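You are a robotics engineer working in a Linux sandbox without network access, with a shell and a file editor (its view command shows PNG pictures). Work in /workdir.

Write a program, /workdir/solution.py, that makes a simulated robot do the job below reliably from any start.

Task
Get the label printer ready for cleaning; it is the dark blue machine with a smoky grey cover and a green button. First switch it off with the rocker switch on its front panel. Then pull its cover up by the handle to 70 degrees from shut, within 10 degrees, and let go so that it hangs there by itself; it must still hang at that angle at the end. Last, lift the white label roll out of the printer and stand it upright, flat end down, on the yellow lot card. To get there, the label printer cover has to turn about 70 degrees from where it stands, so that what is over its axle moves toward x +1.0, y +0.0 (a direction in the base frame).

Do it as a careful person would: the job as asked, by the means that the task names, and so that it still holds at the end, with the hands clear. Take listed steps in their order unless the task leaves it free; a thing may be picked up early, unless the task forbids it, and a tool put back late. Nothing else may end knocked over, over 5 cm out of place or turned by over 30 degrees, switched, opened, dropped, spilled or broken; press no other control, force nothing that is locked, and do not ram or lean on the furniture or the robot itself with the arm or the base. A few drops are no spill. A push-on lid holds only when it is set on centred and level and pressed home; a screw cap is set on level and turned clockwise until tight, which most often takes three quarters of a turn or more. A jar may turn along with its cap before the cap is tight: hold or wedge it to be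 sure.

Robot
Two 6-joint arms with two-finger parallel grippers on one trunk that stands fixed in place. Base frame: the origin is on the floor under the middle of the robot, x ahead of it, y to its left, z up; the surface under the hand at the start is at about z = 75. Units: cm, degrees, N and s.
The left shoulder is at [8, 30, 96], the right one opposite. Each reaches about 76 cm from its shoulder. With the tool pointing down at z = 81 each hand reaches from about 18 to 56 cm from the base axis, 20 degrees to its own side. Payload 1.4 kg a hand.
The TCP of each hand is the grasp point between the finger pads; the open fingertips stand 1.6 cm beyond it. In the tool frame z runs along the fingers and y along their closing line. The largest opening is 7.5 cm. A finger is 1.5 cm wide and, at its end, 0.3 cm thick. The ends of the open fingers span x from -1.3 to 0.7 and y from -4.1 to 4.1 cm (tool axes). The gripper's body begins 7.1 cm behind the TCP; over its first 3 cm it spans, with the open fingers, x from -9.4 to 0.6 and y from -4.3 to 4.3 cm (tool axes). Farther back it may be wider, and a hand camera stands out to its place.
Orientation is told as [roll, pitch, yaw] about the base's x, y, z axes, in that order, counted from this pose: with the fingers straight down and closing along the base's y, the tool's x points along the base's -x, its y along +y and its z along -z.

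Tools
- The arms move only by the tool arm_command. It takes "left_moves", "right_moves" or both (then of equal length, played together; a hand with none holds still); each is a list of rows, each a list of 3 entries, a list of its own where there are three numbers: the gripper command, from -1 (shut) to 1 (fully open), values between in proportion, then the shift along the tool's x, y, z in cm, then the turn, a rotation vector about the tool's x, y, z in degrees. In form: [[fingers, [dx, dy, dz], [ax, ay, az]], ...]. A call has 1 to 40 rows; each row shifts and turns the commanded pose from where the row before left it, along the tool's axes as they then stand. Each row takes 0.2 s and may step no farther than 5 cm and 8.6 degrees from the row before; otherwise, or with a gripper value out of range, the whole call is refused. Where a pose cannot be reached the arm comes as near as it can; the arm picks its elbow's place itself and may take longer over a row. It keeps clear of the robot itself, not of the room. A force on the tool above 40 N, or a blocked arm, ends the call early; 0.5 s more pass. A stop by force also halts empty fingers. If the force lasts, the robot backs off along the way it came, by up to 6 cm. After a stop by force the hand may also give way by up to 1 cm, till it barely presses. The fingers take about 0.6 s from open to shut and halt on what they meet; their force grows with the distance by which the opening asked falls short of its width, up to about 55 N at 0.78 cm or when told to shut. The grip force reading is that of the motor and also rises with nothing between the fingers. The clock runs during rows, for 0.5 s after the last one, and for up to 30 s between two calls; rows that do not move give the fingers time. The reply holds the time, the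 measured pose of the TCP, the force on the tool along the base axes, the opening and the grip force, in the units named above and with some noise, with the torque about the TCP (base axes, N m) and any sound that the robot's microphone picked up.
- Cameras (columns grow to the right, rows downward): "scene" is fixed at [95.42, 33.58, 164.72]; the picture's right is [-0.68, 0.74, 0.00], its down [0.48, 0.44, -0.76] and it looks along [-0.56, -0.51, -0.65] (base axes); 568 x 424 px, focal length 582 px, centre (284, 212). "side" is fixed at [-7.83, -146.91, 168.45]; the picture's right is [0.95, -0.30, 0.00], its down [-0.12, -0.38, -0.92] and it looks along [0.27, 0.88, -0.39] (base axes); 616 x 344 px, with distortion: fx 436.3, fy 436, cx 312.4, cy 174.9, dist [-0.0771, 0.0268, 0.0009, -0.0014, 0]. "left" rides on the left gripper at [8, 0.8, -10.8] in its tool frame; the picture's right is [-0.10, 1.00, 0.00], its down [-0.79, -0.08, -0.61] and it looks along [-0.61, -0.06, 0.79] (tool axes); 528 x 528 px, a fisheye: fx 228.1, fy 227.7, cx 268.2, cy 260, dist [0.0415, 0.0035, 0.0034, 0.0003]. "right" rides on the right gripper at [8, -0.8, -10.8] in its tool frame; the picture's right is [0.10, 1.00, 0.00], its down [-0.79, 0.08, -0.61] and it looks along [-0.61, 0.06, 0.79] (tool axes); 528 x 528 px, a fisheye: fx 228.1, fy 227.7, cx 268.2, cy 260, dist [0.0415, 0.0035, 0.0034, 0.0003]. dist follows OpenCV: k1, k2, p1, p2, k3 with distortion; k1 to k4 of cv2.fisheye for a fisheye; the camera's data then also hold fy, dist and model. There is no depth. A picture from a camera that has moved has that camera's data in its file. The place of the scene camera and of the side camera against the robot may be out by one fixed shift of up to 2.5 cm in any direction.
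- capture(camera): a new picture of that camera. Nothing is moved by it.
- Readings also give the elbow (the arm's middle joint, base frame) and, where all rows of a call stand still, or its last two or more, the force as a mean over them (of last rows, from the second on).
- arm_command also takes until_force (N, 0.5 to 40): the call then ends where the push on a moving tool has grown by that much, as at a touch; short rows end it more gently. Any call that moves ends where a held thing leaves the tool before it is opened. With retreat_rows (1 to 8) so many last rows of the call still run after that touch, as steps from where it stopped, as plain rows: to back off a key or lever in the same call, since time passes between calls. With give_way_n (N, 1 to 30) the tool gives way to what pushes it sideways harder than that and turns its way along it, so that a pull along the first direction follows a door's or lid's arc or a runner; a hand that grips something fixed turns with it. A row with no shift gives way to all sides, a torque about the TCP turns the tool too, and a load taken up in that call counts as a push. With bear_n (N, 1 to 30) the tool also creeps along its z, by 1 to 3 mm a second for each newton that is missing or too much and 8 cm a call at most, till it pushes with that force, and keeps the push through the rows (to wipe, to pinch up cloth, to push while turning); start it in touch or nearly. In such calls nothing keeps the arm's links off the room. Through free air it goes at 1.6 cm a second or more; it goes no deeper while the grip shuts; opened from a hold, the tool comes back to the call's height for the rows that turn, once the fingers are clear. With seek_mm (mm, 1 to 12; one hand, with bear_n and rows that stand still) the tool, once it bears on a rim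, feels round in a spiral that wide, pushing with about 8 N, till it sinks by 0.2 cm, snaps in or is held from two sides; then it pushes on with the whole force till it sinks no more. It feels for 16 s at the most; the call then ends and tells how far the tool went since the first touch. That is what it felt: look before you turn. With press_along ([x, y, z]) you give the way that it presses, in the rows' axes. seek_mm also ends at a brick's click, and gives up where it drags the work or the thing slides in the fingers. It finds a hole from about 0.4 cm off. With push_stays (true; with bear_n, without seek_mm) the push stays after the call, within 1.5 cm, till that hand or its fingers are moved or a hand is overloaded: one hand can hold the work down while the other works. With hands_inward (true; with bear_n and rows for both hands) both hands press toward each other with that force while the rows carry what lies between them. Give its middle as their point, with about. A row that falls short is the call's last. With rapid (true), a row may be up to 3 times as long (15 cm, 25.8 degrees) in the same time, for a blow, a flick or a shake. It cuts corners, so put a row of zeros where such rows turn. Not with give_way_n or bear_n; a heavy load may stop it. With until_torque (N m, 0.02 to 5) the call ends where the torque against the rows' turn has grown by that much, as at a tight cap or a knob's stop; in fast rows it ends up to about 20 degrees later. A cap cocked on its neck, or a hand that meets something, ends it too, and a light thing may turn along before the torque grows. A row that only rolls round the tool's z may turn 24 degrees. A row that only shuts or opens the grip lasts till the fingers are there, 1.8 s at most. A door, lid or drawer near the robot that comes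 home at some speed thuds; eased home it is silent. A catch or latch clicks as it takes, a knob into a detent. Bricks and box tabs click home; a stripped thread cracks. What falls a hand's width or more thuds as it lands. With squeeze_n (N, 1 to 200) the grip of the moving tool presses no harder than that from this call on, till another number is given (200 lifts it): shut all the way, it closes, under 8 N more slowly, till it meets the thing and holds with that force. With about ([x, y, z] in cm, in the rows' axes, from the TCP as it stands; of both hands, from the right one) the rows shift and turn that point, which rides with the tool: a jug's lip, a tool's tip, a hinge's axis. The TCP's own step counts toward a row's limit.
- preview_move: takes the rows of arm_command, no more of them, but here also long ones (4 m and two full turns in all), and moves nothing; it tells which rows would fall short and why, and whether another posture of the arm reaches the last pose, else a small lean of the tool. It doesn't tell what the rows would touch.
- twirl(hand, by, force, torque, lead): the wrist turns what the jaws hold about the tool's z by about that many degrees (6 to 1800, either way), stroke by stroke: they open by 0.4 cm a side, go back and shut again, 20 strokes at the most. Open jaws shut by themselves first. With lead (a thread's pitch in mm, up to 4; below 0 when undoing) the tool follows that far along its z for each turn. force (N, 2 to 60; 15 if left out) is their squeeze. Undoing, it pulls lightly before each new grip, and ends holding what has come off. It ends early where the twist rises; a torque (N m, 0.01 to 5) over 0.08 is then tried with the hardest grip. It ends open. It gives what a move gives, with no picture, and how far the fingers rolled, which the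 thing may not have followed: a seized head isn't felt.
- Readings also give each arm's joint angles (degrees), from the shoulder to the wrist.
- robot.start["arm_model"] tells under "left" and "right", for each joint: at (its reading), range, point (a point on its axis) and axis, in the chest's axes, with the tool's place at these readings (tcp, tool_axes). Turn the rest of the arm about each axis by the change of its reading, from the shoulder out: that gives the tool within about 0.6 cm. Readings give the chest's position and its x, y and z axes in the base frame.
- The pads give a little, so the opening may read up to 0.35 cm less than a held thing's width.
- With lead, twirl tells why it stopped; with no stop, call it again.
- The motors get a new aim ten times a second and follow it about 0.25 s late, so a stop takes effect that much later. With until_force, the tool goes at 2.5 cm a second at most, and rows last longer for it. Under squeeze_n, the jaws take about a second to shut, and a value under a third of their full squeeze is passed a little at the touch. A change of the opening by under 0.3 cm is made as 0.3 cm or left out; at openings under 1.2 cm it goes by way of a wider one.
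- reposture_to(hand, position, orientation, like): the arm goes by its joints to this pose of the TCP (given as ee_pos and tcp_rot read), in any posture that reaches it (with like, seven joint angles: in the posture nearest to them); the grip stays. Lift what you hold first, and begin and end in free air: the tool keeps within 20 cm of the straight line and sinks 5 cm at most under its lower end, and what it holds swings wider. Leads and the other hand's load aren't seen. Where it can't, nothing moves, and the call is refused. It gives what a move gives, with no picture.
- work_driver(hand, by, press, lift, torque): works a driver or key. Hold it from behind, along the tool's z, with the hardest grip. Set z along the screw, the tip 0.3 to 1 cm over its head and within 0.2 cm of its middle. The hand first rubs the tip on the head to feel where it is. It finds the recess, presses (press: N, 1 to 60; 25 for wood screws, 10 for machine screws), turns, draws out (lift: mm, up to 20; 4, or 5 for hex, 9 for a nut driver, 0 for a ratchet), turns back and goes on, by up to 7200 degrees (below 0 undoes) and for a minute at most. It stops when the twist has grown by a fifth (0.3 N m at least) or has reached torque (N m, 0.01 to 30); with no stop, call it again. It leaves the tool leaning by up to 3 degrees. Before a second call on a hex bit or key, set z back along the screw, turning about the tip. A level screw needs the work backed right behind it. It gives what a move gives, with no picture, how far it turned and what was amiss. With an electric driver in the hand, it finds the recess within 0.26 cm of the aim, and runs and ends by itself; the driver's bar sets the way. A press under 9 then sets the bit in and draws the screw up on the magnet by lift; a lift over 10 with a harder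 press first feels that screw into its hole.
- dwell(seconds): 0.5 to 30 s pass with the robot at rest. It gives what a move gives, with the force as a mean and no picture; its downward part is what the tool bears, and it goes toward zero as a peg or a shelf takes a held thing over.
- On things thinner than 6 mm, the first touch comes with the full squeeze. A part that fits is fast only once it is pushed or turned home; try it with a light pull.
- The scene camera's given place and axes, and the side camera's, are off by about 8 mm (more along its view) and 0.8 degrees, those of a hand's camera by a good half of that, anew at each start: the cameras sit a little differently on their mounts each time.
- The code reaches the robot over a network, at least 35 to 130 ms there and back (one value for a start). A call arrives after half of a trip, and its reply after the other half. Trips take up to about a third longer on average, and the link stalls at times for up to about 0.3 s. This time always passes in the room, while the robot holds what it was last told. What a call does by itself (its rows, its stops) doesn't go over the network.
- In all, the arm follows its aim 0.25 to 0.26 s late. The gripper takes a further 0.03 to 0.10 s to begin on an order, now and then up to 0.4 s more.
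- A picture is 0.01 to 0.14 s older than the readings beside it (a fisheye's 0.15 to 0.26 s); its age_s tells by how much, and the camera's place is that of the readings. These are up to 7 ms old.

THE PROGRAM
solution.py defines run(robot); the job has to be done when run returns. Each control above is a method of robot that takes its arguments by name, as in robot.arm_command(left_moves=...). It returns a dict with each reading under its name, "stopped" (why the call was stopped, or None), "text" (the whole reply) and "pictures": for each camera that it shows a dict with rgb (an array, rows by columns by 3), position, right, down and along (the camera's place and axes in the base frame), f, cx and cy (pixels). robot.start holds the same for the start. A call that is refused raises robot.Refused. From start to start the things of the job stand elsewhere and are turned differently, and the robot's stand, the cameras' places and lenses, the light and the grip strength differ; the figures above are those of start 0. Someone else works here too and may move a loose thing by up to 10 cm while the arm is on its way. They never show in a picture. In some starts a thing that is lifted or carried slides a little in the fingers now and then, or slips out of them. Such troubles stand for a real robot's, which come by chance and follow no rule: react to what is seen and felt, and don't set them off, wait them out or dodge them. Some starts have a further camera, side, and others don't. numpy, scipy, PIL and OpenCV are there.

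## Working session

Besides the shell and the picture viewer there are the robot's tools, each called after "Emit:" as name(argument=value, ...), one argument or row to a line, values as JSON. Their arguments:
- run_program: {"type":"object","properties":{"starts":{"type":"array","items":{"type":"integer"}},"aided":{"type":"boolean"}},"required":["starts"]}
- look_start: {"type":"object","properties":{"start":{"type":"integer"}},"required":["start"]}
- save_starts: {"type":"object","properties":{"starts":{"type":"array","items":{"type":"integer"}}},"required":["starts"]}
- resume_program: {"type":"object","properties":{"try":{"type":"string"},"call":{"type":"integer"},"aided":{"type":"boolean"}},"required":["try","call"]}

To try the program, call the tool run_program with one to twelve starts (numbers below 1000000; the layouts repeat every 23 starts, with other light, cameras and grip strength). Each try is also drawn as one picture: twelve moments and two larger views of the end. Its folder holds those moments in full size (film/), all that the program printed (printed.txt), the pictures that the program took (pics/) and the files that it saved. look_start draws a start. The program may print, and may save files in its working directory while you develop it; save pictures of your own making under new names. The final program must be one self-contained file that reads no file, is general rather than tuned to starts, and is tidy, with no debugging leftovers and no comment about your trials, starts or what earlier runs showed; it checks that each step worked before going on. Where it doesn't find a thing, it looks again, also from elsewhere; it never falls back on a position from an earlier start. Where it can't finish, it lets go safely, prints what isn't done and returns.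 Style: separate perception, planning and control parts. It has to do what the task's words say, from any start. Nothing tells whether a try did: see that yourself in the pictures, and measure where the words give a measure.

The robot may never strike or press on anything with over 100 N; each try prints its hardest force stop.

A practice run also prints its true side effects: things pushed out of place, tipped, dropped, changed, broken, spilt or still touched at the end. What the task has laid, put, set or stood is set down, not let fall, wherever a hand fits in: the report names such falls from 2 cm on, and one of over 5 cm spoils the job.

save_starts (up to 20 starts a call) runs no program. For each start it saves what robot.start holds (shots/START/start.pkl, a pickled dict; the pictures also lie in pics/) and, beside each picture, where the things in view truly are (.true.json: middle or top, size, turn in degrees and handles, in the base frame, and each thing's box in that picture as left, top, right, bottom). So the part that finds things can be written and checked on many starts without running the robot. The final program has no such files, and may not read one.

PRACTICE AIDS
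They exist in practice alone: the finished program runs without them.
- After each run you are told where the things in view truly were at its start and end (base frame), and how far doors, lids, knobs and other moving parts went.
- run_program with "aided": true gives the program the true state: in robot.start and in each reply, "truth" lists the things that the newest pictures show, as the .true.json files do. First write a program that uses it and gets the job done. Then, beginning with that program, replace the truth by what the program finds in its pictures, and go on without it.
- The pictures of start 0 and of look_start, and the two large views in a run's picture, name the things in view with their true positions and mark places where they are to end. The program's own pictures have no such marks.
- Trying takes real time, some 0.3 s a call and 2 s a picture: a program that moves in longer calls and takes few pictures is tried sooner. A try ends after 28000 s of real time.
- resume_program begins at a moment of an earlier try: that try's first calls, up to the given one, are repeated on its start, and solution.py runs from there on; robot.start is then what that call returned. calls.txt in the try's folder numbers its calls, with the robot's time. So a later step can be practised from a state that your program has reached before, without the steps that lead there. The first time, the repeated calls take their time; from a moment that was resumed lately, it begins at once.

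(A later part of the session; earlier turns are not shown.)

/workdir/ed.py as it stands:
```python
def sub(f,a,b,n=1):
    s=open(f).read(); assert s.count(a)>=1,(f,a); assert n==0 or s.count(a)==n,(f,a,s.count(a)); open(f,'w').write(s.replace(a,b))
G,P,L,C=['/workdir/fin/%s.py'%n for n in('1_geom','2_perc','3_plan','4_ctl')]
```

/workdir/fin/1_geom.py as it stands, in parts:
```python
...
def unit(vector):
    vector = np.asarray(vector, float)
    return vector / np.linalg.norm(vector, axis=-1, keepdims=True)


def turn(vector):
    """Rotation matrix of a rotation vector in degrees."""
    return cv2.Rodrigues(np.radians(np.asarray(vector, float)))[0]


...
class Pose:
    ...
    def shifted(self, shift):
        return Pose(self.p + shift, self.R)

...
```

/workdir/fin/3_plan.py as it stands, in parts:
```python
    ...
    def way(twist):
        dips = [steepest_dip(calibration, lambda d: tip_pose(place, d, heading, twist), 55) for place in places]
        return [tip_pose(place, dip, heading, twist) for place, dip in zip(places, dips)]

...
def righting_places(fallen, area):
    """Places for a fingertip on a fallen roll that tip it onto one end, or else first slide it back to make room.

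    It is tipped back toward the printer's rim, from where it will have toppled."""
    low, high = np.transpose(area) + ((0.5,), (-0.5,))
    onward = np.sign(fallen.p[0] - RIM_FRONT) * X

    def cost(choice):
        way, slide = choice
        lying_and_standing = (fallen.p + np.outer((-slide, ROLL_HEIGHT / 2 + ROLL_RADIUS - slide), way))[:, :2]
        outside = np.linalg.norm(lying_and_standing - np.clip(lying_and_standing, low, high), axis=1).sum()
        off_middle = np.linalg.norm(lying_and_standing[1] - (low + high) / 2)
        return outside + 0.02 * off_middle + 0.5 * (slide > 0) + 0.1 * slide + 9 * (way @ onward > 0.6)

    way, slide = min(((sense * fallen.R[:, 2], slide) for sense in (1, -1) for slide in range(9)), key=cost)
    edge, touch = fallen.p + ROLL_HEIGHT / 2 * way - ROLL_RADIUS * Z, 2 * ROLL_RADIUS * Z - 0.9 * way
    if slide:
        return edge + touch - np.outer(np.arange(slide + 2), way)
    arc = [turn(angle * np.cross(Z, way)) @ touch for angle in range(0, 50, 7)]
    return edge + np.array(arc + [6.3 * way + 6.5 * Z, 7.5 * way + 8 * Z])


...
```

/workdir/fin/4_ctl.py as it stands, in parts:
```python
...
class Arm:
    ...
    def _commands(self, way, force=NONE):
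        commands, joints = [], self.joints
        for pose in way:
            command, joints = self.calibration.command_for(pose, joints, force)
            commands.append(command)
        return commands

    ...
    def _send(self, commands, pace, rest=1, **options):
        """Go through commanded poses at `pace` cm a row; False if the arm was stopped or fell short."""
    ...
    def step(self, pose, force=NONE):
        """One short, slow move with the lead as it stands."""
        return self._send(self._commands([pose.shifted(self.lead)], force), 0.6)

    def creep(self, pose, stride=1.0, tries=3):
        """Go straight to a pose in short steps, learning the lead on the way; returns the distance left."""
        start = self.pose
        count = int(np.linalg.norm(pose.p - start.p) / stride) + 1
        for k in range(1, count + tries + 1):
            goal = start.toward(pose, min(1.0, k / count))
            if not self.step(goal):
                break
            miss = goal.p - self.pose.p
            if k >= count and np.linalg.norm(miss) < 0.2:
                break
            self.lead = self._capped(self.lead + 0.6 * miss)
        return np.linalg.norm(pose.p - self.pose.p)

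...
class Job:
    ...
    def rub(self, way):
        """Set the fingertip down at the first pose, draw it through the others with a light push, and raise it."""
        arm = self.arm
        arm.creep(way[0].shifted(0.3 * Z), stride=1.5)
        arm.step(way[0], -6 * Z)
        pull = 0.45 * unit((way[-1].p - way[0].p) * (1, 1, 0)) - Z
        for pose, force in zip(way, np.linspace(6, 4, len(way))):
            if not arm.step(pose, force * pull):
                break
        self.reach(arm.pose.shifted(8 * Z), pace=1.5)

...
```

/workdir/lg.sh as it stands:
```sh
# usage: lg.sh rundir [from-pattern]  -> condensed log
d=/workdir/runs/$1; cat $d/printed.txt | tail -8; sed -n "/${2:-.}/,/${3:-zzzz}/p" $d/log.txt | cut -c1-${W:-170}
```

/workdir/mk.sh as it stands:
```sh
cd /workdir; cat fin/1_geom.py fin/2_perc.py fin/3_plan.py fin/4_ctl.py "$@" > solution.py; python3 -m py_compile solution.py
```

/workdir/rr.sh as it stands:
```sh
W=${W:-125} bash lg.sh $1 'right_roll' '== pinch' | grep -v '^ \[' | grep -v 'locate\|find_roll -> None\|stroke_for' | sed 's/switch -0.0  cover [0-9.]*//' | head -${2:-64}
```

```bash
cd /workdir && bash rr.sh 036_start9 70; python3 res.py 035_start0 13; bash mk.sh dbg.py tail.py
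```

```text
done
== right_roll P[17.96 -0.66  7.03]/[-127.    0.  127.] False
t 165.5 at [15.31 -1.32 15.94] dip 55 h 17 lag [-0.  -0.1 -0. ] F [3 0 2] w 0.0  
  shot 2  roll [18.2  -0.6   9.75] 90/-90.0 card [-19.8   3.   -6.4] 0/-85.0
     find_fallen_roll -> P[18.12 -0.56  7.03]/[-1. 90.  1.]
t 167.4 at [15.17 -0.94 13.18] dip 57 h 17 lag [-0.3  0.1 -1.5] F [8 3 1] w 0.0  
t 168.3 at [15.27 -1.1  13.19] dip 57 h 17 lag [-0.4  0.1 -1.2] F [ 0  1 -1] w 0.0  
t 169.5 at [15.61 -1.08 12.72] dip 56 h 17 lag [-0.2  0.1 -0.6] F [4 2 1] w 0.0  
t 170.5 at [15.53 -1.11 12.38] dip 56 h 17 lag [-0.2  0.1 -0.7] F [5 2 0] w 0.0  
t 173.2 at [15.33 -1.39 11.74] dip 57 h 17 lag [2.  0.8 3.7] F [-3 -1  4] w 0.0  
t 174.6 at [15.8  -1.44 11.75] dip 56 h 16 lag [1.  1.2 2.9] F [2 1 4] w 0.0  
t 175.9 at [16.79 -1.87 11.85] dip 56 h 16 lag [0.8 0.6 2.8] F [-15  -4   1] w 0.0  
t 177.1 at [17.77 -2.06 11.99] dip 55 h 15 lag [0.8 0.3 2.8] F [-8 -1  2] w 0.0  
t 178.3 at [18.79 -1.92 11.96] dip 52 h 15 lag [0.9 0.4 2.6] F [-2  0  4] w 0.0  
t 179.4 at [19.82 -1.53 11.88] dip 49 h 16 lag [1.  0.7 2.4] F [5 1 3] w 0.0  
t 181.7 at [19.91 -1.57 19.3 ] dip 42 h 16 lag [ 0.1 -0.1 -0.6] F [8 1 2] w 0.0  
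t 184.9 at [ 4.39  0.2  21.18] dip 54 h -1 lag [ 0.4  0.2 -0.8] F [7 4 4] w 7.49  
  shot 3  roll [22.6  -0.2   9.65] 90/-90.0 card [-19.8   3.   -6.4] 0/-85.0
     find_fallen_roll -> P[21.91 -0.25  7.03]/[-0. 90.  0.]
== right_roll P[21.91 -0.25  7.03]/[-0. 90.  0.] False
t 190.7 at [18.96 -1.03 16.01] dip 46 h 16 lag [-0.2 -0.2  0.2] F [-10  -2  -2] w 0.0  
  shot 4  roll [22.6  -0.2   9.65] 90/-90.0 card [-19.8   3.   -6.4] 0/-85.0
     find_fallen_roll -> P[22.72 -0.89  7.03]/[ 1. 90. -1.]
t 194.0 at [19.56 -1.76 15.82] dip 45 h 16 lag [-0.4 -0.3 -0. ] F [-9 -2 -2] w 0.0  
  shot 5  roll [22.6  -0.2   9.65] 90/-90.0 card [-19.8   3.   -6.4] 0/-85.0
     find_fallen_roll -> P[22.75 -0.63  7.03]/[ 1. 90. -1.]
t 196.2 at [20.07 -1.69 15.14] dip 45 h 15 lag [ 0.  -0.4  0.5] F [-6 -3 -1] w 0.0  
t 197.5 at [19.89 -1.17 12.87] dip 47 h 16 lag [-0.1 -0.2 -0.2] F [5 1 1] w 0.0  
t 198.7 at [20.04 -1.28 12.65] dip 47 h 16 lag [ 0.  -0.3  0.5] F [-4 -1  0] w 0.0  
t 199.7 at [20.07 -0.98 12.1 ] dip 47 h 16 lag [ 0.1 -0.1  0.3] F [9 2 3] w 0.0  
t 200.6 at [20.2  -0.94 12.05] dip 47 h 16 lag [0.3 0.1 0.2] F [8 2 2] w 0.0  
t 201.6 at [20.2  -0.76 12.04] dip 46 h 16 lag [0.5 0.4 0.1] F [15  3  2] w 0.0  
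t 204.6 at [19.61 -0.91 11.65] dip 47 h 16 lag [2.7 1.6 5.5] F [-1  1  5] w 0.0  
t 205.9 at [19.38 -0.76 11.61] dip 47 h 17 lag [3.8 1.3 6.2] F [7 1 7] w 0.0  
t 207.1 at [18.6  -0.83 11.67] dip 49 h 18 lag [3.7 1.2 5.8] F [2 1 6] w 0.0  
t 208.2 at [17.53 -0.87 11.71] dip 51 h 18 lag [3.3 1.1 5.4] F [6 1 8] w 0.0  
t 209.4 at [14.16 -1.86  7.31] dip 63 h 17 lag [0.5 0.  0.9] F [-5 -1  1] w 0.0  
t 210.6 at [14.09 -1.65  7.33] dip 63 h 17 lag [1.1 0.2 0.8] F [7 1 2] w 0.0  
t 211.7 at [13.87 -1.64  7.38] dip 61 h 17 lag [1.6 0.2 0.9] F [11  1  2] w 0.0  
t 212.9 at [13.89 -1.63  7.53] dip 59 h 16 lag [2.3 0.3 1.3] F [11  2  2] w 0.0  
t 214.0 at [13.7  -1.72  7.78] dip 57 h 15 lag [2.8 0.2 1.8] F [9 2 2] w 0.0  
t 215.6 at [12.44 -1.99  8.69] dip 58 h 15 lag [ 2.7 -0.1  1.4] F [9 0 2] w 0.0  
t 217.2 at [11.12 -2.06  9.71] dip 58 h 13 lag [ 2.4 -0.3  0.7] F [10  2  1] w 0.0  
t 219.3 at [11.1  -2.09 17.47] dip 59 h 13 lag [-0.  -0.  -0.2] F [-1 -1  0] w 0.0  
t 222.5 at [ 4.13  0.17 21.11] dip 54 h -1 lag [ 0.1  0.2 -0.9] F [2 1 0] w 7.46  
  shot 6  roll [20.   -1.    8.85] 0/-42.0 card [-19.8   3.   -6.4] 0/-85.0
     find_roll -> [19.95 -1.    8.87]
     plan_pinch -> None
== drag [19.95 -1.    8.87]
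t 227.6 at [15.58 -2.4  14.72] dip 50 h 16 lag [-0.5  0.1 -0.1] F [-8 -1 -1] w 0.0  
  shot 7  roll [20.   -1.    8.85] 0/-42.0 card [-19.8   3.   -6.4] 0/-85.0
     find_roll -> [20.14 -0.97  8.82]
t 229.1 at [16.74 -2.15 14.31] dip 50 h 16 lag [-0.1  0.1  0.3] F [-8 -2 -2] w 0.0  
t 230.5 at [17.18 -2.1  13.14] dip 50 h 15 lag [-0.3  0.1  0.3] F [-6 -1  1] w 0.0  
t 231.8 at [17.9  -1.97 11.92] dip 50 h 16 lag [-0.3 -0.   0.1] F [-15  -3  -2] w 0.0  
t 233.0 at [18.99 -1.85 11.49] dip 49 h 16 lag [-0.1 -0.1  0.4] F [-10  -1  -1] w 0.0  
t 233.9 at [18.92 -1.71 11.37] dip 49 h 16 lag [ 0.  -0.1  0.4] F [5 1 2] w 0.0  
t 234.9 at [18.6  -1.74 10.31] dip 50 h 16 lag [-0.2 -0.1 -0.6] F [-2 -1 -1] w 0.0  
t 235.8 at [18.74 -1.76 11.19] dip 50 h 16 lag [-0.1 -0.2 -0.3] F [-7 -2 -3] w 0.0  
t 237.1 at [19.3  -1.78 11.36] dip 49 h 15 lag [ 0.  -0.3  0.6] F [3 1 0] w 0.0  
t 238.5 at [19.37 -1.67  9.82] dip 50 h 16 lag [-0.3 -0.4  0.2] F [-8 -2  0] w 0.0  
t 239.6 at [20.21 -1.36  9.52] dip 49 h 16 lag [ 0.  -0.3  0.5] F [-8 -3 -1] w 0.0  
t 240.6 at [20.29 -1.05  9.34] dip 49 h 16 lag [ 0.2 -0.1  0.5] F [7 1 2] w 0.0  
t 241.7 at [20.03 -0.8   9.25] dip 48 h 16 lag [0.6 0.1 0.4] F [10  2  2] w 0.0  
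t 242.9 at [18.93 -0.75  9.12] dip 50 h 17 lag [0.5 0.4 0.2] F [9 1 2] w 0.0  
t 244.0 at [17.82 -0.86  9.12] dip 52 h 16 lag [0.5 0.2 0. ] F [6 1 0] w 0.0  
t 245.2 at [17.06 -0.82  9.17] dip 54 h 16 lag [ 0.7  0.1 -0.1] F [7 2 0] w 0.0  
t 246.2 at [16.28 -0.87  9.27] dip 53 h 16 lag [ 0.4 -0.1 -0. ] F [14  3  1] w 0.0  
t 247.3 at [15.86 -0.63  9.3 ] dip 54 h 16 lag [ 0.6 -0.2 -0.1] F [7 0 1] w 0.0  
t 248.5 at [14.74 -0.24  9.29] dip 54 h 16 lag [ 0.5 -0.2 -0.1] F [8 1 1] w 0.0  
call 130
```

Emit:
resume_program(
  try="035_start0",
  call=130,
  aided=true,
)

```text
start 0: the program ran to its end; ended at 321 s after 108 calls; force stops 0; side effects: none; picture: runs/037_start0/film.png
truly, at the start (base frame, cm): label printer power switch middle [43.2, -6.2, 82.8], turned to 50.0 degrees (shut 0.0, open 50.0); label printer cover middle [62.9, -15.0, 92.8], turned to -0.0 degrees (shut 0.0, open 100.0); lot card middle [24.0, -12.0, 75.0], turned -85.0 degrees; date coder heat switch middle [42.3, 29.0, 81.8], turned to -0.0 degrees (shut 0.0, open 50.0); check weigher power switch middle [44.2, -42.2, 82.8], turned to 50.0 degrees (shut 0.0, open 50.0); pre-inked stamp middle [30.0, -26.0, 78.9], turned -90.0 degrees; packing list middle [27.0, 15.0, 75.0], its own corners [[18.9, 5.0, 75.0], [33.6, 4.0, 75.0], [35.1, 25.0, 75.0], [20.4, 26.0, 75.0]], 100% lying open; sample pouch middle [27.0, 47.0, 75.2]; pouch sealer time dial middle [42.9, 57.0, 82.2], turned to 0.0 degrees (shut 0.0, open 120.0); check weigher pan middle [60.5, -53.0, 86.8], slid to -0.0 (shut -0.3, open 1.1); date coder arm middle [65.0, 19.0, 105.8], turned to -0.0 degrees (shut 0.0, open 34.0); check weigher tare button middle [45.0, -63.0, 82.9], slid to -0.0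 (shut 0.0, open 0.5); pouch sealer power switch middle [43.2, 64.5, 82.8], turned to 50.0 degrees (shut 0.0, open 50.0); sample pouch middle [27.0, 63.0, 75.2]; pouch sealer arm middle [62.4, 60.0, 96.4], turned to -0.0 degrees (shut 0.0, open 32.0); weighing cup middle [82.0, -31.5, 79.0], turned -90.0 degrees
truly, at the end (base frame, cm): label printer power switch middle [42.3, -6.2, 81.8], turned to -0.0 degrees (shut 0.0, open 50.0); label printer cover middle [70.6, -15.0, 101.7], turned to 69.3 degrees (shut 0.0, open 100.0); started label roll middle [24.3, -12.0, 77.8], turned 64.0 degrees; lot card middle [24.1, -11.9, 75.0], turned -85.0 degrees; date coder heat switch middle [42.3, 29.0, 81.8], turned to -0.0 degrees (shut 0.0, open 50.0); packing list middle [27.0, 15.0, 75.0], its own corners [[18.9, 5.0, 75.0], [33.6, 4.0, 75.0], [35.1, 25.0, 75.0], [20.4, 26.0, 75.0]], 100% lying open; sample pouch middle [27.0, 47.0, 75.2]; label printer print button middle [44.0, -22.8, 82.9], slid to -0.0 (shut 0.0, open 0.5); pouch sealer time dial middle [42.9, 57.0, 82.2], turned to 0.0 degrees (shut 0.0, open 120.0); pre-inked stamp middle [30.0, -26.0, 78.9], turned -90.0 degrees; date coder arm middle [65.0, 19.0, 105.8], turned to -0.0 degrees (shut 0.0, open 34.0); pouch sealer power switch middle [43.2, 64.5, 82.8], turned to 50.0 degrees (shut 0.0, open 50.0); check weigher power switch middle [44.2, -42.2, 82.8], turned to 50.0 degrees (shut 0.0, open 50.0); sample pouch middle [27.0, 63.0, 75.2]; pouch sealer arm middle [62.4, 60.0, 96.4], turned to -0.0 degrees (shut 0.0, open 32.0)
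truly, parts that move: label printer power switch turns from 0 (shut) to 50 (open) degrees: 50 at the start, -0 to 50 on the way, -0 at the end; label printer cover turns from 0 (shut) to 100 (open) degrees: -0 at the start, -0 to 69.3 on the way, 69.3 at the end; date coder heat switch turns from 0 (shut) to 50 (open) degrees: -0 at the start, -0 to -0 on the way, -0 at the end; check weigher power switch turns from 0 (shut) to 50 (open) degrees: 50 at the start, 50 to 50 on the way, 50 at the end; pouch sealer time dial turns from 0 (shut) to 120 (open) degrees: 0 at the start, 0 to 0 on the way, 0 at the end; check weigher pan slides from -3 (shut) to 11 (open) mm: -0 at the start, -0 to -0 on the way, -0 at the end; date coder arm turns from 0 (shut) to 34 (open) degrees: -0 at the start, -0 to -0 on the way, -0 at the end; check weigher tare button slides from 0 (shut) to 5 (open) mm: -0 at the start, -0 to -0 on the way, -0 at the end
done
```

```bash
cd /workdir && bash rr.sh 037_start0 60 | cut -c1-110; python3 res.py 035_start2 11; bash mk.sh dbg.py tail.py
```

```text
done
== right_roll P[17.1  -1.18  7.03]/[ 0. 90. -0.] False
t 180.6 at [14.05 -1.37 16.54] dip 55 h 13 lag [-0.4  0.3  0.6] F [-5 -1 -1] w 0.0  
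  shot 2  roll [17.2  -1.1   9.75] 90/90.0 card [-19.8   3.   -6.4] 0/-85.0
     find_fallen_roll -> P[16.97 -0.73  7.03]/[ 0. 90. -0.]
t 182.8 at [14.55 -1.34 15.82] dip 54 h 12 lag [0.  0.3 1.3] F [0 1 2] w 0.0  
t 184.3 at [14.3  -1.35 13.91] dip 54 h 12 lag [-0.   0.2  1.2] F [-1  1  1] w 0.0  
t 185.7 at [14.39 -1.35 12.43] dip 54 h 12 lag [0.  0.1 1.3] F [0 1 1] w 0.0  
t 186.7 at [14.38 -1.24 12.32] dip 54 h 12 lag [0.1 0.1 1.2] F [-2  0  2] w 0.0  
t 189.3 at [14.37 -1.33 11.8 ] dip 54 h 12 lag [2.6 0.8 5.1] F [0 0 8] w 0.0  
t 190.7 at [14.71 -1.43 11.82] dip 53 h 12 lag [1.5 1.  4.2] F [-4  0  6] w 0.0  
t 191.9 at [15.84 -1.29 11.85] dip 53 h 12 lag [1.5 1.  4.1] F [-5  0  5] w 0.0  
t 193.1 at [16.77 -1.23 11.9 ] dip 53 h 12 lag [1.4 1.  4.1] F [-3  0  7] w 0.0  
t 194.3 at [17.8  -1.1  11.88] dip 53 h 12 lag [1.3 1.1 3.9] F [-6  0  4] w 0.0  
t 195.5 at [18.71 -1.07 11.93] dip 53 h 12 lag [1.2 1.1 3.8] F [-7  0  4] w 0.0  
t 196.7 at [19.5  -1.01 11.98] dip 53 h 12 lag [0.9 1.1 3.6] F [-7  0  2] w 0.0  
t 199.1 at [19.36 -0.84 19.81] dip 53 h 12 lag [-0.1  0.2 -0.2] F [-9 -1 -4] w 0.0  
t 202.3 at [ 3.96  0.26 21.99] dip 53 h -0 lag [-0.   0.3 -0. ] F [6 2 1] w 7.49  
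  shot 3  roll [22.1  -0.5   9.65] 90/90.0 card [-19.8   3.   -6.4] 0/-85.0
     find_fallen_roll -> P[21.67 -0.57  7.03]/[-0. 90.  0.]
== right_roll P[21.67 -0.57  7.03]/[-0. 90.  0.] False
t 207.7 at [18.69 -0.7  16.83] dip 55 h 12 lag [-0.3  0.4  0.8] F [-6  0 -1] w 0.0  
  shot 4  roll [22.1  -0.5   9.65] 90/90.0 card [-19.8   3.   -6.4] 0/-85.0
     find_fallen_roll -> P[22.08 -0.42  7.03]/[ 1. 90. -1.]
t 209.6 at [19.12 -0.74 16.19] dip 54 h 12 lag [-0.   0.4  1.3] F [1 0 2] w 0.0  
t 211.0 at [19.17 -0.76 14.72] dip 53 h 12 lag [-0.   0.4  1.3] F [1 0 2] w 0.0  
t 212.4 at [19.34 -0.81 13.66] dip 53 h 12 lag [0.  0.5 1.5] F [-1  0  2] w 0.0  
t 213.8 at [19.47 -1.02 12.38] dip 53 h 12 lag [0.1 0.3 1.5] F [1 0 3] w 0.0  
t 216.6 at [19.42 -1.03 11.83] dip 54 h 13 lag [2.6 1.1 5.8] F [-6 -1  7] w 0.0  
t 218.0 at [19.32 -0.9  11.79] dip 54 h 13 lag [4.  0.9 6.5] F [0 1 6] w 0.0  
t 219.2 at [18.88 -0.91 11.76] dip 53 h 13 lag [4.3 0.9 6.2] F [4 1 7] w 0.0  
t 220.3 at [17.84 -0.93 11.86] dip 53 h 14 lag [4.  0.9 6.1] F [4 0 8] w 0.0  
t 221.6 at [16.64 -0.92 11.73] dip 54 h 14 lag [3.5 0.9 5.9] F [2 0 8] w 0.0  
t 222.7 at [13.2  -1.45  7.92] dip 62 h 15 lag [0.8 0.4 2.2] F [ 0 -1  3] w 0.0  
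t 223.9 at [13.41 -1.45  7.87] dip 60 h 14 lag [1.7 0.4 2.2] F [6 0 4] w 0.0  
t 225.1 at [13.47 -1.47  8.  ] dip 58 h 14 lag [2.4 0.3 2.6] F [8 0 3] w 0.0  
t 226.3 at [13.51 -1.49  8.15] dip 56 h 12 lag [3.  0.3 3.1] F [10  0  2] w 0.0  
t 227.7 at [12.27 -1.69  8.97] dip 56 h 11 lag [3.  0.1 2.6] F [10  0  2] w 0.0  
t 229.3 at [10.99 -1.78  9.85] dip 57 h 11 lag [2.7 0.  1.7] F [10  0  0] w 0.0  
t 231.5 at [10.88 -1.6  17.54] dip 57 h 11 lag [-0.1  0.2 -0.3] F [ 2  1 -1] w 0.0  
t 234.7 at [ 4.05  0.38 22.24] dip 52 h 0 lag [0.1 0.4 0.2] F [3 0 0] w 7.49  
  shot 5  roll [19.   -0.5   8.85] 0/17.0 card [-19.8   3.   -6.4] 0/-85.0
     find_roll -> [18.79 -0.5   8.97]
     plan_pinch -> None
== drag [18.79 -0.5   8.97]
t 239.2 at [14.89 -1.22 16.02] dip 55 h 12 lag [-0.5  0.4  0.6] F [-6  0 -2] w 0.0  
  shot 6  roll [19.   -0.5   8.85] 0/17.0 card [-19.8   3.   -6.4] 0/-85.0
     find_roll -> [18.78 -0.39  8.89]
t 241.0 at [15.66 -1.21 15.05] dip 54 h 12 lag [-0.4  0.3  0.8] F [-5  0  0] w 0.0  
t 242.4 at [16.27 -1.16 13.66] dip 55 h 12 lag [-0.4  0.3  0.6] F [-6  0 -1] w 0.0  
t 243.8 at [16.96 -1.09 12.75] dip 54 h 12 lag [-0.4  0.2  0.7] F [-6  0  0] w 0.0  
t 245.2 at [17.63 -0.97 11.6 ] dip 55 h 12 lag [-0.4  0.3  0.8] F [-7 -2  0] w 0.0  
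t 246.4 at [18.17 -0.81 11.09] dip 54 h 12 lag [-0.3  0.3  0.9] F [ 1 -1  1] w 0.0  
t 247.6 at [18.62 -0.83 10.54] dip 53 h 12 lag [-0.1  0.3  1.2] F [0 0 2] w 0.0  
t 248.8 at [18.82 -0.73  9.79] dip 54 h 12 lag [-0.1  0.3  1.5] F [-6 -1  1] w 0.0  
t 249.8 at [19.01 -0.73  9.79] dip 53 h 12 lag [0.2 0.3 1.7] F [-2  0  1] w 0.0  
t 251.0 at [19.01 -0.6   9.75] dip 51 h 13 lag [1.1 0.4 1.8] F [6 1 2] w 0.0  
t 252.0 at [18.47 -0.6   9.68] dip 50 h 13 lag [1.1 0.3 1.7] F [6 0 2] w 0.0  
t 253.2 at [17.57 -0.68  9.58] dip 51 h 13 lag [1.3 0.2 1.6] F [4 1 0] w 0.0  
t 254.2 at [16.93 -0.64  9.5 ] dip 50 h 13 lag [1.  0.2 1.4] F [4 0 1] w 0.0  
call 96
```

Emit:
resume_program(
  try="035_start2",
  call=96,
  aided=true,
)

```text
start 2: the program ran to its end; ended at 325 s after 145 calls; force stops 0; side effects: label roll in tipped; label roll in was dropped, not set down; picture: runs/038_start2/film.png
truly, at the start (base frame, cm): label printer power switch middle [48.2, -11.2, 82.8], turned to 50.0 degrees (shut 0.0, open 50.0); label printer cover middle [67.9, -20.0, 92.8], turned to -0.0 degrees (shut 0.0, open 100.0); lot card middle [29.0, -17.0, 75.0], turned -85.0 degrees; label printer print button middle [49.0, -27.8, 82.9], slid to -0.0 (shut 0.0, open 0.5); date coder heat switch middle [47.3, 24.0, 81.8], turned to -0.0 degrees (shut 0.0, open 50.0); pre-inked stamp middle [35.0, -31.0, 78.9], turned -90.0 degrees; sample pouch middle [32.0, 42.0, 75.2]; check weigher power switch middle [49.2, -47.2, 82.8], turned to 50.0 degrees (shut 0.0, open 50.0); pouch sealer time dial middle [47.9, 52.0, 82.2], turned to 0.0 degrees (shut 0.0, open 120.0); packing list middle [32.0, 10.0, 75.0], its own corners [[23.9, 0.0, 75.0], [38.6,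 -1.0, 75.0], [40.1, 20.0, 75.0], [25.4, 21.0, 75.0]], 100% lying open; pouch sealer power switch middle [48.2, 59.5, 82.8], turned to 50.0 degrees (shut 0.0, open 50.0); sample pouch middle [32.0, 58.0, 75.2]; date coder arm middle [70.0, 14.0, 105.8], turned to -0.0 degrees (shut 0.0, open 34.0); pouch sealer arm middle [67.4, 55.0, 96.4], turned to -0.0 degrees (shut 0.0, open 32.0); check weigher pan middle [65.5, -58.0, 86.8], slid to -0.0 (shut -0.3, open 1.1); check weigher tare button middle [50.0, -68.0, 82.9], slid to -0.0 (shut 0.0, open 0.5)
truly, at the end (base frame, cm): label printer power switch middle [47.3, -11.2, 81.8], turned to -0.0 degrees (shut 0.0, open 50.0); label printer cover middle [75.7, -20.0, 101.8], turned to 70.0 degrees (shut 0.0, open 100.0); started label roll middle [32.7, -20.7, 78.6], turned 91.0 degrees; lot card middle [27.1, -17.2, 75.0], turned -86.0 degrees; date coder heat switch middle [47.3, 24.0, 81.8], turned to -0.0 degrees (shut 0.0, open 50.0); label printer print button middle [49.0, -27.8, 82.9], slid to -0.0 (shut 0.0, open 0.5); pre-inked stamp middle [35.0, -31.0, 78.9], turned -90.0 degrees; sample pouch middle [32.0, 42.0, 75.2]; pouch sealer time dial middle [47.9, 52.0, 82.2], turned to 0.0 degrees (shut 0.0, open 120.0); packing list middle [32.0, 10.0, 75.0], its own corners [[23.9, 0.0, 75.0], [38.6, -1.0, 75.0], [40.1, 20.0, 75.0], [25.4, 21.0, 75.0]], 100% lying open; check weigher power switch middle [49.2, -47.2, 82.8], turned to 50.0 degrees (shut 0.0, open 50.0); pouch sealer power switch middle [48.2, 59.5, 82.8], turned to 50.0 degrees (shut 0.0, open 50.0); sample pouch middle [32.0, 58.0, 75.2]; pouch sealer arm middle [67.4, 55.0, 96.4], turned to -0.0 degrees (shut 0.0, open 32.0); date coder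 arm middle [70.0, 14.0, 105.8], turned to -0.0 degrees (shut 0.0, open 34.0); check weigher pan middle [65.5, -58.0, 86.8], slid to -0.0 (shut -0.3, open 1.1)
truly, parts that move: label printer power switch turns from 0 (shut) to 50 (open) degrees: 50 at the start, -0 to 50 on the way, -0 at the end; label printer cover turns from 0 (shut) to 100 (open) degrees: -0 at the start, -0 to 70.1 on the way, 70 at the end; label printer print button slides from 0 (shut) to 5 (open) mm: -0 at the start, -0 to -0 on the way, -0 at the end; date coder heat switch turns from 0 (shut) to 50 (open) degrees: -0 at the start, -0 to -0 on the way, -0 at the end; check weigher power switch turns from 0 (shut) to 50 (open) degrees: 50 at the start, 50 to 50 on the way, 50 at the end; pouch sealer time dial turns from 0 (shut) to 120 (open) degrees: 0 at the start, 0 to 0 on the way, 0 at the end; pouch sealer power switch turns from 0 (shut) to 50 (open) degrees: 50 at the start, 50 to 50 on the way, 50 at the end; date coder arm turns from 0 (shut) to 34 (open) degrees: -0 at the start, -0 to -0 on the way, -0 at the end
Trouble the roll has fallen on its side and does not come upright
```

```bash
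cd /workdir && bash rr.sh 038_start2 130 | cut -c1-110
```

```text
Trouble the roll has fallen on its side and does not come upright
== right_roll P[-12.81  -0.11  -2.72]/[-126.    2.  126.] True
t 146.1 at [-11.15  -0.01   6.38] dip 81 h 40 lag [-0.2  0.1 -0.2] F [-6 -2  0] w 0.4  
  shot 5  roll [-12.7   -0.3   -0.05] 90/88.0 card [-19.8   3.   -6.4] 0/-85.0
     find_fallen_roll -> P[-12.86  -0.19  -2.72]/[ 1. 90. -1.]
t 148.1 at [-10.8   -0.25   5.42] dip 80 h 40 lag [0.1 0.1 0.1] F [-1  1  1] w 0.0  
t 149.5 at [-10.7   -0.17   4.37] dip 80 h 40 lag [0.3 0.2 0.4] F [2 1 2] w 0.0  
t 150.9 at [-10.84  -0.24   2.95] dip 80 h 40 lag [0.3 0.1 0.4] F [1 0 2] w 0.0  
t 152.3 at [-11.13  -0.22   2.43] dip 80 h 42 lag [0.9 0.4 1.2] F [2 1 7] w 0.0  
t 153.9 at [-11.32  -0.14   2.46] dip 81 h 43 lag [2.8 0.7 1.4] F [3 1 8] w 0.0  
t 154.9 at [-11.44  -0.16   2.45] dip 79 h 39 lag [3.2 0.6 1.1] F [6 0 8] w 0.0  
t 155.9 at [-12.24  -0.16   2.44] dip 79 h 38 lag [2.9 0.5 0.9] F [6 1 5] w 0.0  
t 158.1 at [-12.37  -0.2    9.63] dip 80 h 41 lag [-0.1 -0.  -0.8] F [ 0  0 -2] w 0.0  
t 159.8 at [-12.03   0.14  17.92] dip 88 h 16 lag [-0.   0.1 -0.1] F [-5  0 -2] w 7.47  
  shot 6  roll [-13.5   -0.5   -0.15] 90/89.0 card [-20.2   3.   -6.4] 0/-88.0
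     find_fallen_roll -> P[-13.63  -0.33  -2.72]/[-126.    2.  126.]
== right_roll P[-13.63  -0.33  -2.72]/[-126.    2.  126.] True
t 164.1 at [-12.16  -0.4    6.26] dip 81 h 41 lag [-0.4 -0.  -0.3] F [2 2 0] w 0.43  
  shot 7  roll [-13.5   -0.5   -0.15] 90/89.0 card [-20.2   3.   -6.4] 0/-88.0
     find_fallen_roll -> P[-13.69  -0.43  -2.72]/[-127.    1.  127.]
t 166.0 at [-11.71  -0.59   5.41] dip 80 h 40 lag [-0.1  0.   0.1] F [-3 -1  1] w 0.0  
t 167.4 at [-11.48  -0.45   4.25] dip 80 h 39 lag [0.3 0.1 0.3] F [1 0 2] w 0.0  
t 168.8 at [-11.78  -0.49   3.1 ] dip 80 h 39 lag [0.1 0.  0.4] F [0 0 2] w 0.0  
t 169.8 at [-11.77  -0.51   3.05] dip 80 h 39 lag [0.2 0.  0.5] F [0 0 2] w 0.0  
t 170.8 at [-11.74  -0.52   2.78] dip 80 h 39 lag [ 0.2 -0.   0.3] F [0 0 1] w 0.0  
t 172.2 at [-11.96  -0.55   2.48] dip 80 h 40 lag [0.9 0.2 1.4] F [0 0 9] w 0.0  
t 173.8 at [-10.51  -0.55   2.59] dip 78 h 29 lag [ 0.3 -0.1  1.1] F [-2  0  7] w 0.0  
t 175.0 at [-9.14 -0.59  2.42] dip 77 h 27 lag [ 0.8 -0.1  0.9] F [-2 -1  5] w 0.0  
t 176.2 at [-8.09 -0.51  2.11] dip 76 h 26 lag [1.  0.  0.6] F [-3  0  2] w 0.0  
t 177.4 at [-7.45 -0.47  1.74] dip 77 h 27 lag [0.8 0.1 0.4] F [-4  0  2] w 0.0  
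t 178.6 at [-7.25 -0.54  1.07] dip 78 h 29 lag [0.2 0.1 0.1] F [-4  0  1] w 0.0  
t 179.8 at [-6.83 -0.63  0.58] dip 78 h 30 lag [-0.1  0.  -0. ] F [-5 -2  0] w 0.0  
t 181.0 at [-6.25 -0.73  0.21] dip 79 h 33 lag [-0.2 -0.1  0. ] F [-4  0  1] w 0.0  
t 182.2 at [-5.67 -0.73 -0.35] dip 79 h 33 lag [-0.3 -0.   0. ] F [-4 -1  0] w 0.0  
t 183.6 at [-5.01 -0.83  0.53] dip 81 h 40 lag [-1.  -0.1 -0.1] F [-8  0  1] w 0.0  
t 185.2 at [-5.34 -0.92  1.25] dip 84 h 58 lag [-2.5 -0.1 -0.7] F [-9 -1 -2] w 0.0  
t 187.2 at [-5.42 -1.08  8.38] dip 85 h 69 lag [-0.1 -0.2 -0.8] F [ 0  0 -2] w 0.0  
t 189.0 at [-11.71   0.06  17.34] dip 89 h 14 lag [ 0.3  0.1 -0.6] F [4 1 0] w 7.5  
  shot 8  roll [-13.8   -0.5   -0.05] 90/90.0 card [-20.2   3.   -6.4] 0/-88.0
     find_fallen_roll -> P[-13.94  -0.35  -2.72]/[ 1. 90. -1.]
== right_roll P[-13.94  -0.35  -2.72]/[ 1. 90. -1.] True
t 192.9 at [-12.23  -0.39   6.61] dip 81 h 40 lag [-0.2 -0.   0.1] F [-7 -2 -1] w 1.02  
  shot 9  roll [-13.8   -0.5   -0.05] 90/90.0 card [-20.2   3.   -6.4] 0/-88.0
     find_fallen_roll -> P[-13.97  -0.43  -2.72]/[ 0. 90. -0.]
t 195.1 at [-11.89  -0.41   5.43] dip 80 h 41 lag [0.2 0.2 0.2] F [-3  0  0] w 0.0  
t 196.5 at [-11.98  -0.4    4.31] dip 80 h 42 lag [0.3 0.2 0.4] F [0 0 1] w 0.0  
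t 197.9 at [-12.14  -0.5    2.83] dip 80 h 42 lag [0.1 0.1 0.3] F [0 0 2] w 0.0  
t 199.3 at [-12.28  -0.6    2.5 ] dip 80 h 43 lag [0.9 0.2 1.3] F [0 1 8] w 0.0  
t 200.9 at [-11.34  -0.55   2.61] dip 79 h 34 lag [-0.3  0.1  1. ] F [-1  0  8] w 0.0  
t 202.1 at [-9.53 -0.54  2.45] dip 77 h 28 lag [0.7 0.1 0.8] F [-3  1  5] w 0.0  
t 203.3 at [-8.47 -0.57  2.11] dip 76 h 28 lag [1.  0.1 0.5] F [-4 -1  2] w 0.0  
t 204.5 at [-7.82 -0.57  1.73] dip 77 h 28 lag [0.8 0.1 0.3] F [-4  0  2] w 0.0  
t 205.8 at [-7.61 -0.79  1.17] dip 78 h 32 lag [ 0.2 -0.1  0. ] F [-8 -1  0] w 0.0  
t 206.9 at [-7.09 -0.78  0.83] dip 79 h 32 lag [-0.1 -0.   0.1] F [-4  0  1] w 0.0  
t 208.2 at [-6.57 -0.9   0.32] dip 79 h 32 lag [-0.2 -0.1  0. ] F [-5 -1  1] w 0.0  
t 209.3 at [-5.87 -0.87 -0.28] dip 79 h 32 lag [-0.2 -0.1 -0. ] F [-5  0  1] w 0.0  
t 210.8 at [-5.05 -0.86  0.67] dip 80 h 37 lag [-0.7 -0.  -0.1] F [-7  0  1] w 0.0  
t 212.3 at [-5.33 -1.03  1.44] dip 83 h 52 lag [-2.2 -0.1 -0.7] F [-9  0 -2] w 0.0  
t 214.4 at [-5.4  -0.98  8.29] dip 84 h 61 lag [-0.1  0.1 -1.1] F [ 0  0 -2] w 0.0  
t 216.2 at [-11.74  -0.07  17.43] dip 89 h 16 lag [ 0.3 -0.1 -0.6] F [5 0 0] w 7.47  
  shot 10  roll [-14.2   -0.5   -0.05] 89/87.0 card [-20.2   3.   -6.4] 0/-88.0
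     find_fallen_roll -> P[-14.39  -0.32  -2.72]/[-127.    1.  127.]
== right_roll P[-14.39  -0.32  -2.72]/[-127.    1.  127.] True
t 220.4 at [-12.6   -0.36   6.57] dip 80 h 40 lag [-0.1 -0.   0. ] F [1 2 1] w 0.37  
  shot 11  roll [-14.2   -0.5   -0.05] 89/87.0 card [-20.2   3.   -6.4] 0/-88.0
     find_fallen_roll -> P[-14.38  -0.42  -2.72]/[-127.    1.  127.]
t 222.6 at [-12.27  -0.48   5.59] dip 80 h 40 lag [0.2 0.  0.4] F [0 1 1] w 0.0  
t 224.0 at [-12.36  -0.46   4.2 ] dip 80 h 40 lag [0.3 0.  0.4] F [1 0 2] w 0.0  
t 225.4 at [-12.5   -0.44   2.85] dip 80 h 41 lag [0.2 0.  0.3] F [1 0 2] w 0.0  
t 226.8 at [-12.66  -0.47   2.51] dip 80 h 41 lag [1.  0.2 1.3] F [2 0 9] w 0.0  
t 228.4 at [-11.71  -0.51   2.59] dip 79 h 33 lag [-0.2 -0.1  1. ] F [-2  0  5] w 0.0  
t 229.6 at [-10.1   -0.38   2.5 ] dip 77 h 29 lag [0.6 0.  0.9] F [-2 -1  4] w 0.0  
t 230.8 at [-9.13 -0.39  2.21] dip 77 h 28 lag [0.7 0.  0.6] F [-4  0  3] w 0.0  
t 232.0 at [-8.42 -0.43  1.87] dip 77 h 29 lag [0.6 0.  0.5] F [-3  0  2] w 0.0  
t 233.2 at [-7.72 -0.34  1.29] dip 78 h 31 lag [0.5 0.1 0.2] F [-2  0  1] w 0.0  
t 234.4 at [-7.46 -0.59  0.77] dip 79 h 32 lag [ 0.  -0.1  0. ] F [-4  0  1] w 0.0  
t 235.6 at [-6.77 -0.6   0.37] dip 79 h 32 lag [ 0.  -0.1  0.1] F [-4  0 -1] w 0.0  
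t 236.8 at [-6.18 -0.64 -0.34] dip 79 h 34 lag [-0.1 -0.1 -0.1] F [-4  0  0] w 0.0  
t 238.2 at [-4.99 -0.59  0.83] dip 79 h 33 lag [-0.2 -0.1  0.1] F [-6 -1  0] w 0.0  
t 239.7 at [-3.76 -0.7   2.24] dip 79 h 33 lag [-0.1 -0.2  0. ] F [-5  0  0] w 0.0  
t 241.7 at [-3.96 -0.78  9.23] dip 81 h 36 lag [-0.2 -0.1 -1. ] F [ 0  0 -2] w 0.0  
t 243.5 at [-11.74  -0.    17.27] dip 89 h 3 lag [ 0.3 -0.  -0.7] F [-2 -2 -4] w 7.44  
  shot 12  roll [-14.6   -0.5   -0.05] 89/88.0 card [-20.3   3.   -6.4] 0/-88.0
     find_fallen_roll -> P[-14.79  -0.35  -2.72]/[-0. 90.  0.]
== right_roll P[-14.79  -0.35  -2.72]/[-0. 90.  0.] True
t 247.7 at [-13.02  -0.44   6.62] dip 81 h 40 lag [-0.1 -0.1  0.1] F [-4  0 -2] w 0.9  
  shot 13  roll [-14.6   -0.5   -0.05] 89/88.0 card [-20.3   3.   -6.4] 0/-88.0
     find_fallen_roll -> P[-14.81  -0.45  -2.72]/[ 127.    0. -127.]
t 249.9 at [-12.57  -0.43   5.66] dip 80 h 41 lag [0.3 0.1 0.4] F [ 0 -1  2] w 0.0  
t 251.3 at [-12.97  -0.56   4.08] dip 80 h 41 lag [ 0.2 -0.   0.3] F [ 0 -1  1] w 0.0  
t 252.7 at [-12.98  -0.53   2.81] dip 80 h 39 lag [ 0.1 -0.1  0.3] F [ 0 -1  2] w 0.0  
t 254.1 at [-13.11  -0.52   2.51] dip 80 h 40 lag [0.9 0.1 1.2] F [ 0 -1  8] w 0.0  
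t 255.7 at [-12.84  -0.64   2.54] dip 80 h 38 lag [-0.9 -0.3  1. ] F [-2 -1  7] w 0.0  
t 256.9 at [-10.83  -0.35   2.6 ] dip 78 h 30 lag [ 0.2 -0.   0.9] F [-4 -1  5] w 0.0  
t 258.1 at [-9.64 -0.45  2.32] dip 77 h 28 lag [ 0.6 -0.1  0.7] F [-3 -2  3] w 0.0  
t 259.3 at [-8.75 -0.3   1.87] dip 77 h 28 lag [0.6 0.  0.4] F [-3  0  2] w 0.0  
t 260.5 at [-8.15 -0.32  1.52] dip 77 h 29 lag [0.5 0.  0.3] F [-4  0  1] w 0.0  
t 261.7 at [-7.93 -0.45  0.85] dip 78 h 30 lag [-0.1 -0.1  0.1] F [-5 -1  0] w 0.0  
t 262.9 at [-7.2  -0.35  0.4 ] dip 79 h 31 lag [-0.1  0.   0.1] F [-4 -1  0] w 0.0  
t 264.1 at [-6.63 -0.4  -0.06] dip 79 h 32 lag [-0.2 -0.   0.2] F [-5  0  2] w 0.0  
t 265.4 at [-5.07 -0.45  0.92] dip 79 h 31 lag [ 0.1 -0.1  0.1] F [-7 -2  0] w 0.0  
t 267.0 at [-3.96 -0.4   2.44] dip 79 h 34 lag [ 0.  -0.   0.2] F [-5 -1  0] w 0.0  
t 269.0 at [-4.07 -0.57  9.56] dip 80 h 37 lag [-0.1 -0.2 -0.9] F [ 0  0 -2] w 0.0  
t 270.8 at [-11.86   0.05  17.6 ] dip 89 h 18 lag [ 0.1  0.1 -0.4] F [ 0 -1 -3] w 7.47  
  shot 14  roll [-15.1   -0.6   -0.05] 89/90.0 card [-20.7   3.   -6.4] 0/-87.0
     find_fallen_roll -> P[-15.25  -0.36  -2.72]/[ 126.    2. -126.]
== right_roll P[-15.25  -0.36  -2.72]/[ 126.    2. -126.] True
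t 275.3 at [-13.56  -0.47   6.72] dip 81 h 39 lag [-0.2 -0.2  0.2] F [-1  0  0] w 0.0  
  shot 15  roll [-15.1   -0.6   -0.05] 89/90.0 card [-20.7   3.   -6.4] 0/-87.0
     find_fallen_roll -> P[-15.28  -0.48  -2.72]/[ 126.    2. -126.]
t 277.5 at [-13.24  -0.54   5.59] dip 80 h 42 lag [ 0.1 -0.1  0.4] F [-3  0  2] w 0.0  
t 278.9 at [-13.23  -0.46   4.2 ] dip 80 h 42 lag [ 0.2 -0.   0.4] F [0 0 2] w 0.0  
t 280.3 at [-13.22  -0.49   2.91] dip 80 h 40 lag [ 0.3 -0.1  0.4] F [0 0 3] w 0.0  
t 281.3 at [-13.35  -0.51   2.79] dip 80 h 40 lag [ 0.3 -0.2  0.3] F [1 0 2] w 0.0  
t 282.7 at [-13.54  -0.55   2.56] dip 80 h 39 lag [ 1.  -0.   1.4] F [ 0 -1  7] w 0.0  
t 284.3 at [-13.12  -0.52   2.61] dip 80 h 35 lag [-0.7 -0.3  1.1] F [-5 -1  7] w 0.0  
t 285.5 at [-11.4   -0.32   2.63] dip 78 h 29 lag [ 0.2 -0.2  1. ] F [-4 -2  5] w 0.0  
t 286.7 at [-10.06  -0.21   2.34] dip 76 h 27 lag [ 0.7 -0.1  0.8] F [-3  0  4] w 0.0  
t 287.9 at [-9.19 -0.16  1.87] dip 77 h 29 lag [ 0.8 -0.   0.5] F [-3 -1  2] w 0.0  
t 289.1 at [-8.6  -0.16  1.53] dip 77 h 30 lag [ 0.5 -0.   0.4] F [-4 -1  2] w 0.0  
t 290.3 at [-8.43 -0.25  0.85] dip 78 h 32 lag [-0.  -0.1  0.1] F [-4 -1  0] w 0.0  
t 291.5 at [-7.65 -0.26  0.42] dip 79 h 33 lag [ 0.  -0.2  0.2] F [-5  0  1] w 0.0  
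t 292.7 at [-7.14 -0.2  -0.13] dip 79 h 33 lag [-0.1 -0.1  0.2] F [-4  0  0] w 0.0  
t 294.1 at [-5.65 -0.14  0.86] dip 79 h 32 lag [ 0.  -0.1  0.1] F [-4 -1  0] w 0.0  
t 295.7 at [-4.51 -0.11  2.4 ] dip 79 h 33 lag [ 0.  -0.1  0.2] F [-4  0 -1] w 0.0  
t 297.7 at [-4.5  -0.26  9.64] dip 80 h 36 lag [ 0.  -0.1 -0.7] F [-1  0 -4] w 0.0  
t 299.5 at [-11.76  -0.17  17.48] dip 89 h 14 lag [ 0.2 -0.2 -0.5] F [ 0 -1 -2] w 7.5  
  shot 16  roll [-15.5   -0.7   -0.05] 89/91.0 card [-21.2   2.9  -6.4] 0/-87.0
     find_fallen_roll -> P[-15.71  -0.44  -2.72]/[-3. 90.  3.]
== right_roll P[-15.71  -0.44  -2.72]/[-3. 90.  3.] True
```

```bash
cd /workdir && cp -r fin keep/fin_c7a && cat > /tmp/e.py <<'EOF'
from ed import *
sub(C,'''    def creep(self, pose, stride''','''    def sweep(self, way, forces):
        """One brisk move through poses, each with a force, and with the lead as it stands."""
        self._send([self._commands([pose.shifted(self.lead)], force)[0] for pose, force in zip(way, forces)], 3.5)

    def creep(self, pose, stride''')
sub(C,'''        """Set the fingertip down at the first pose, draw it through the others with a light push, and raise it."""
        arm = self.arm
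        arm.creep(way[0].shifted(0.3 * Z), stride=1.5)
        arm.step(way[0], -6 * Z)
        pull = 0.45 * unit((way[-1].p - way[0].p) * (1, 1, 0)) - Z
        for pose, force in zip(way, np.linspace(6, 4, len(way))):
            if not arm.step(pose, force * pull):
                break
''','''        """Set the fingertip down at the first pose, draw it through the others with a fading push, and raise it."""
        arm = self.arm
        arm.creep(way[0].shifted(0.3 * Z), stride=1.5)
        arm.step(way[0], -6 * Z)
        ahead = unit((way[-1].p - way[0].p) * (1, 1, 0))
        arm.sweep(way[1:], 2.5 * ahead - np.outer((4, 1, 0), Z))
''')
sub(L,'''        return edge + touch - np.outer(np.arange(slide + 2), way)
    arc = [turn(angle * np.cross(Z, way)) @ touch for angle in range(0, 50, 7)]
    return edge + np.array(arc + [6.3 * way + 6.5 * Z, 7.5 * way + 8 * Z])''','''        return edge + touch - np.outer((0, slide / 2, slide + 1, slide + 1), way)
    arc = [turn(angle * np.cross(Z, way)) @ touch for angle in (0, 22, 44)]
    return edge + np.array(arc + [7 * way + 7.5 * Z])''')
EOF
PYTHONPATH=. python3 /tmp/e.py && bash mk.sh dbg.py tail.py; cat dbg.py | head -70
```

```text
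import pickle, time
np.set_printoptions(precision=2,suppress=True,linewidth=250)
LOG=open('log.txt','w'); SHOTS=[]
def log(*a): print(*a,file=LOG,flush=True)
def _fmt(x):
    if isinstance(x,Pose): return 'P%s/%s'%(x.p,turn_vector(x.R).round())
    if isinstance(x,(tuple,list)): return '('+' '.join(_fmt(i) for i in x)+')'
    if isinstance(x,(View,Picture,Calibration)) or callable(x): return '.'
    return '%.2f'%x if isinstance(x,float) else str(x)
_send0=Arm._send
def _send1(s,*a,**k):
    ok=_send0(s,*a,**k); L=s.reply; P=s.pose
    log('t',L['clock'],'at',P.p,'dip %.0f h %.0f'%(np.degrees(-np.arcsin(np.clip(P.R[2,2],-1,1))),bearing(P.R[:,2])),'lag',(s.reading.p-s.told.p).round(1),'F',np.round(L['right_wrist_force']).astype(int),'w',L['right_gripper_width'],L['stopped'] or '',[l for l in L['text'].split('\n') if not l.startswith(('left_','right_','chest','clock','right joints','stops so far'))] or '')
    return ok
Arm._send=_send1
def _look(s):
    r=s.robot.capture(camera='right'); pic=Picture(r['pictures']['right']); c=s.pose@s.mount; truth=r.get('truth') or []
    e=dict(data=r['pictures']['right'],camera=(c.p,c.R),mount=(s.mount.p,s.mount.R),w=s.opening,truth=truth,values=s.calibration.values,sightings=[((v[0].p,v[0].R),v[1],(v[2].p,v[2].R)) for v in s.calibration.sightings],reply={k:v for k,v in s.reply.items() if k!='pictures'})
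    pickle.dump(e,open('shot%03d.pkl'%len(SHOTS),'wb')); SHOTS.append(0)
    for t in truth:
        if t['name']=='label printer cover': s.P0=np.array(t['pivot'])-HINGE
    P=getattr(s,'P0',NONE)
    log('  shot',len(SHOTS)-1,*['%s %s'%(t['name'][-6:],t['now']) if 'now' in t else '%s %s %s/%s'%(t['name'][-4:],np.array(t['centre'])-P+(2.75*Z if 'roll' in t['name'] else 0),t.get('tilt'),t.get('yaw')) for t in truth if t['name'] in('label printer cover','label printer power switch','started label roll','lot card')])
    return View.past_gripper(pic,s.mount,s.opening).seen_from(c)
Arm.look=_look
def _wrap(f,name,show=True):
    def g(*a,**k):
        if not show: log('==',name,*[_fmt(x) for x in a[1:]])
        r=f(*a,**k)
        if show: log('    ',name,'->',_fmt(r))
        return r
    return g
for _n in ('find_printer','display_is_lit','measure_cover','find_roll','find_fallen_roll','find_card','plan_pinch','measure_mount'): globals()[_n]=_wrap(globals()[_n],_n)
for _n in ('switch_off','push_switch','raise_cover','take_handle','swing_cover','leave_handle','move_roll','search_roll','drag','right_roll','stroke_for','pinch','hover','set_down','release_roll','fetch_from_table','let_go'): setattr(Job,_n,_wrap(getattr(Job,_n),_n,False))
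_loc=locate_camera
def locate_camera(v,shut):
    c=_loc(v,shut); log('     locate',c and '%s %s'%(c.p-v.camera.p,turn_vector(c.R@v.camera.R.T).round(1))); return c
```

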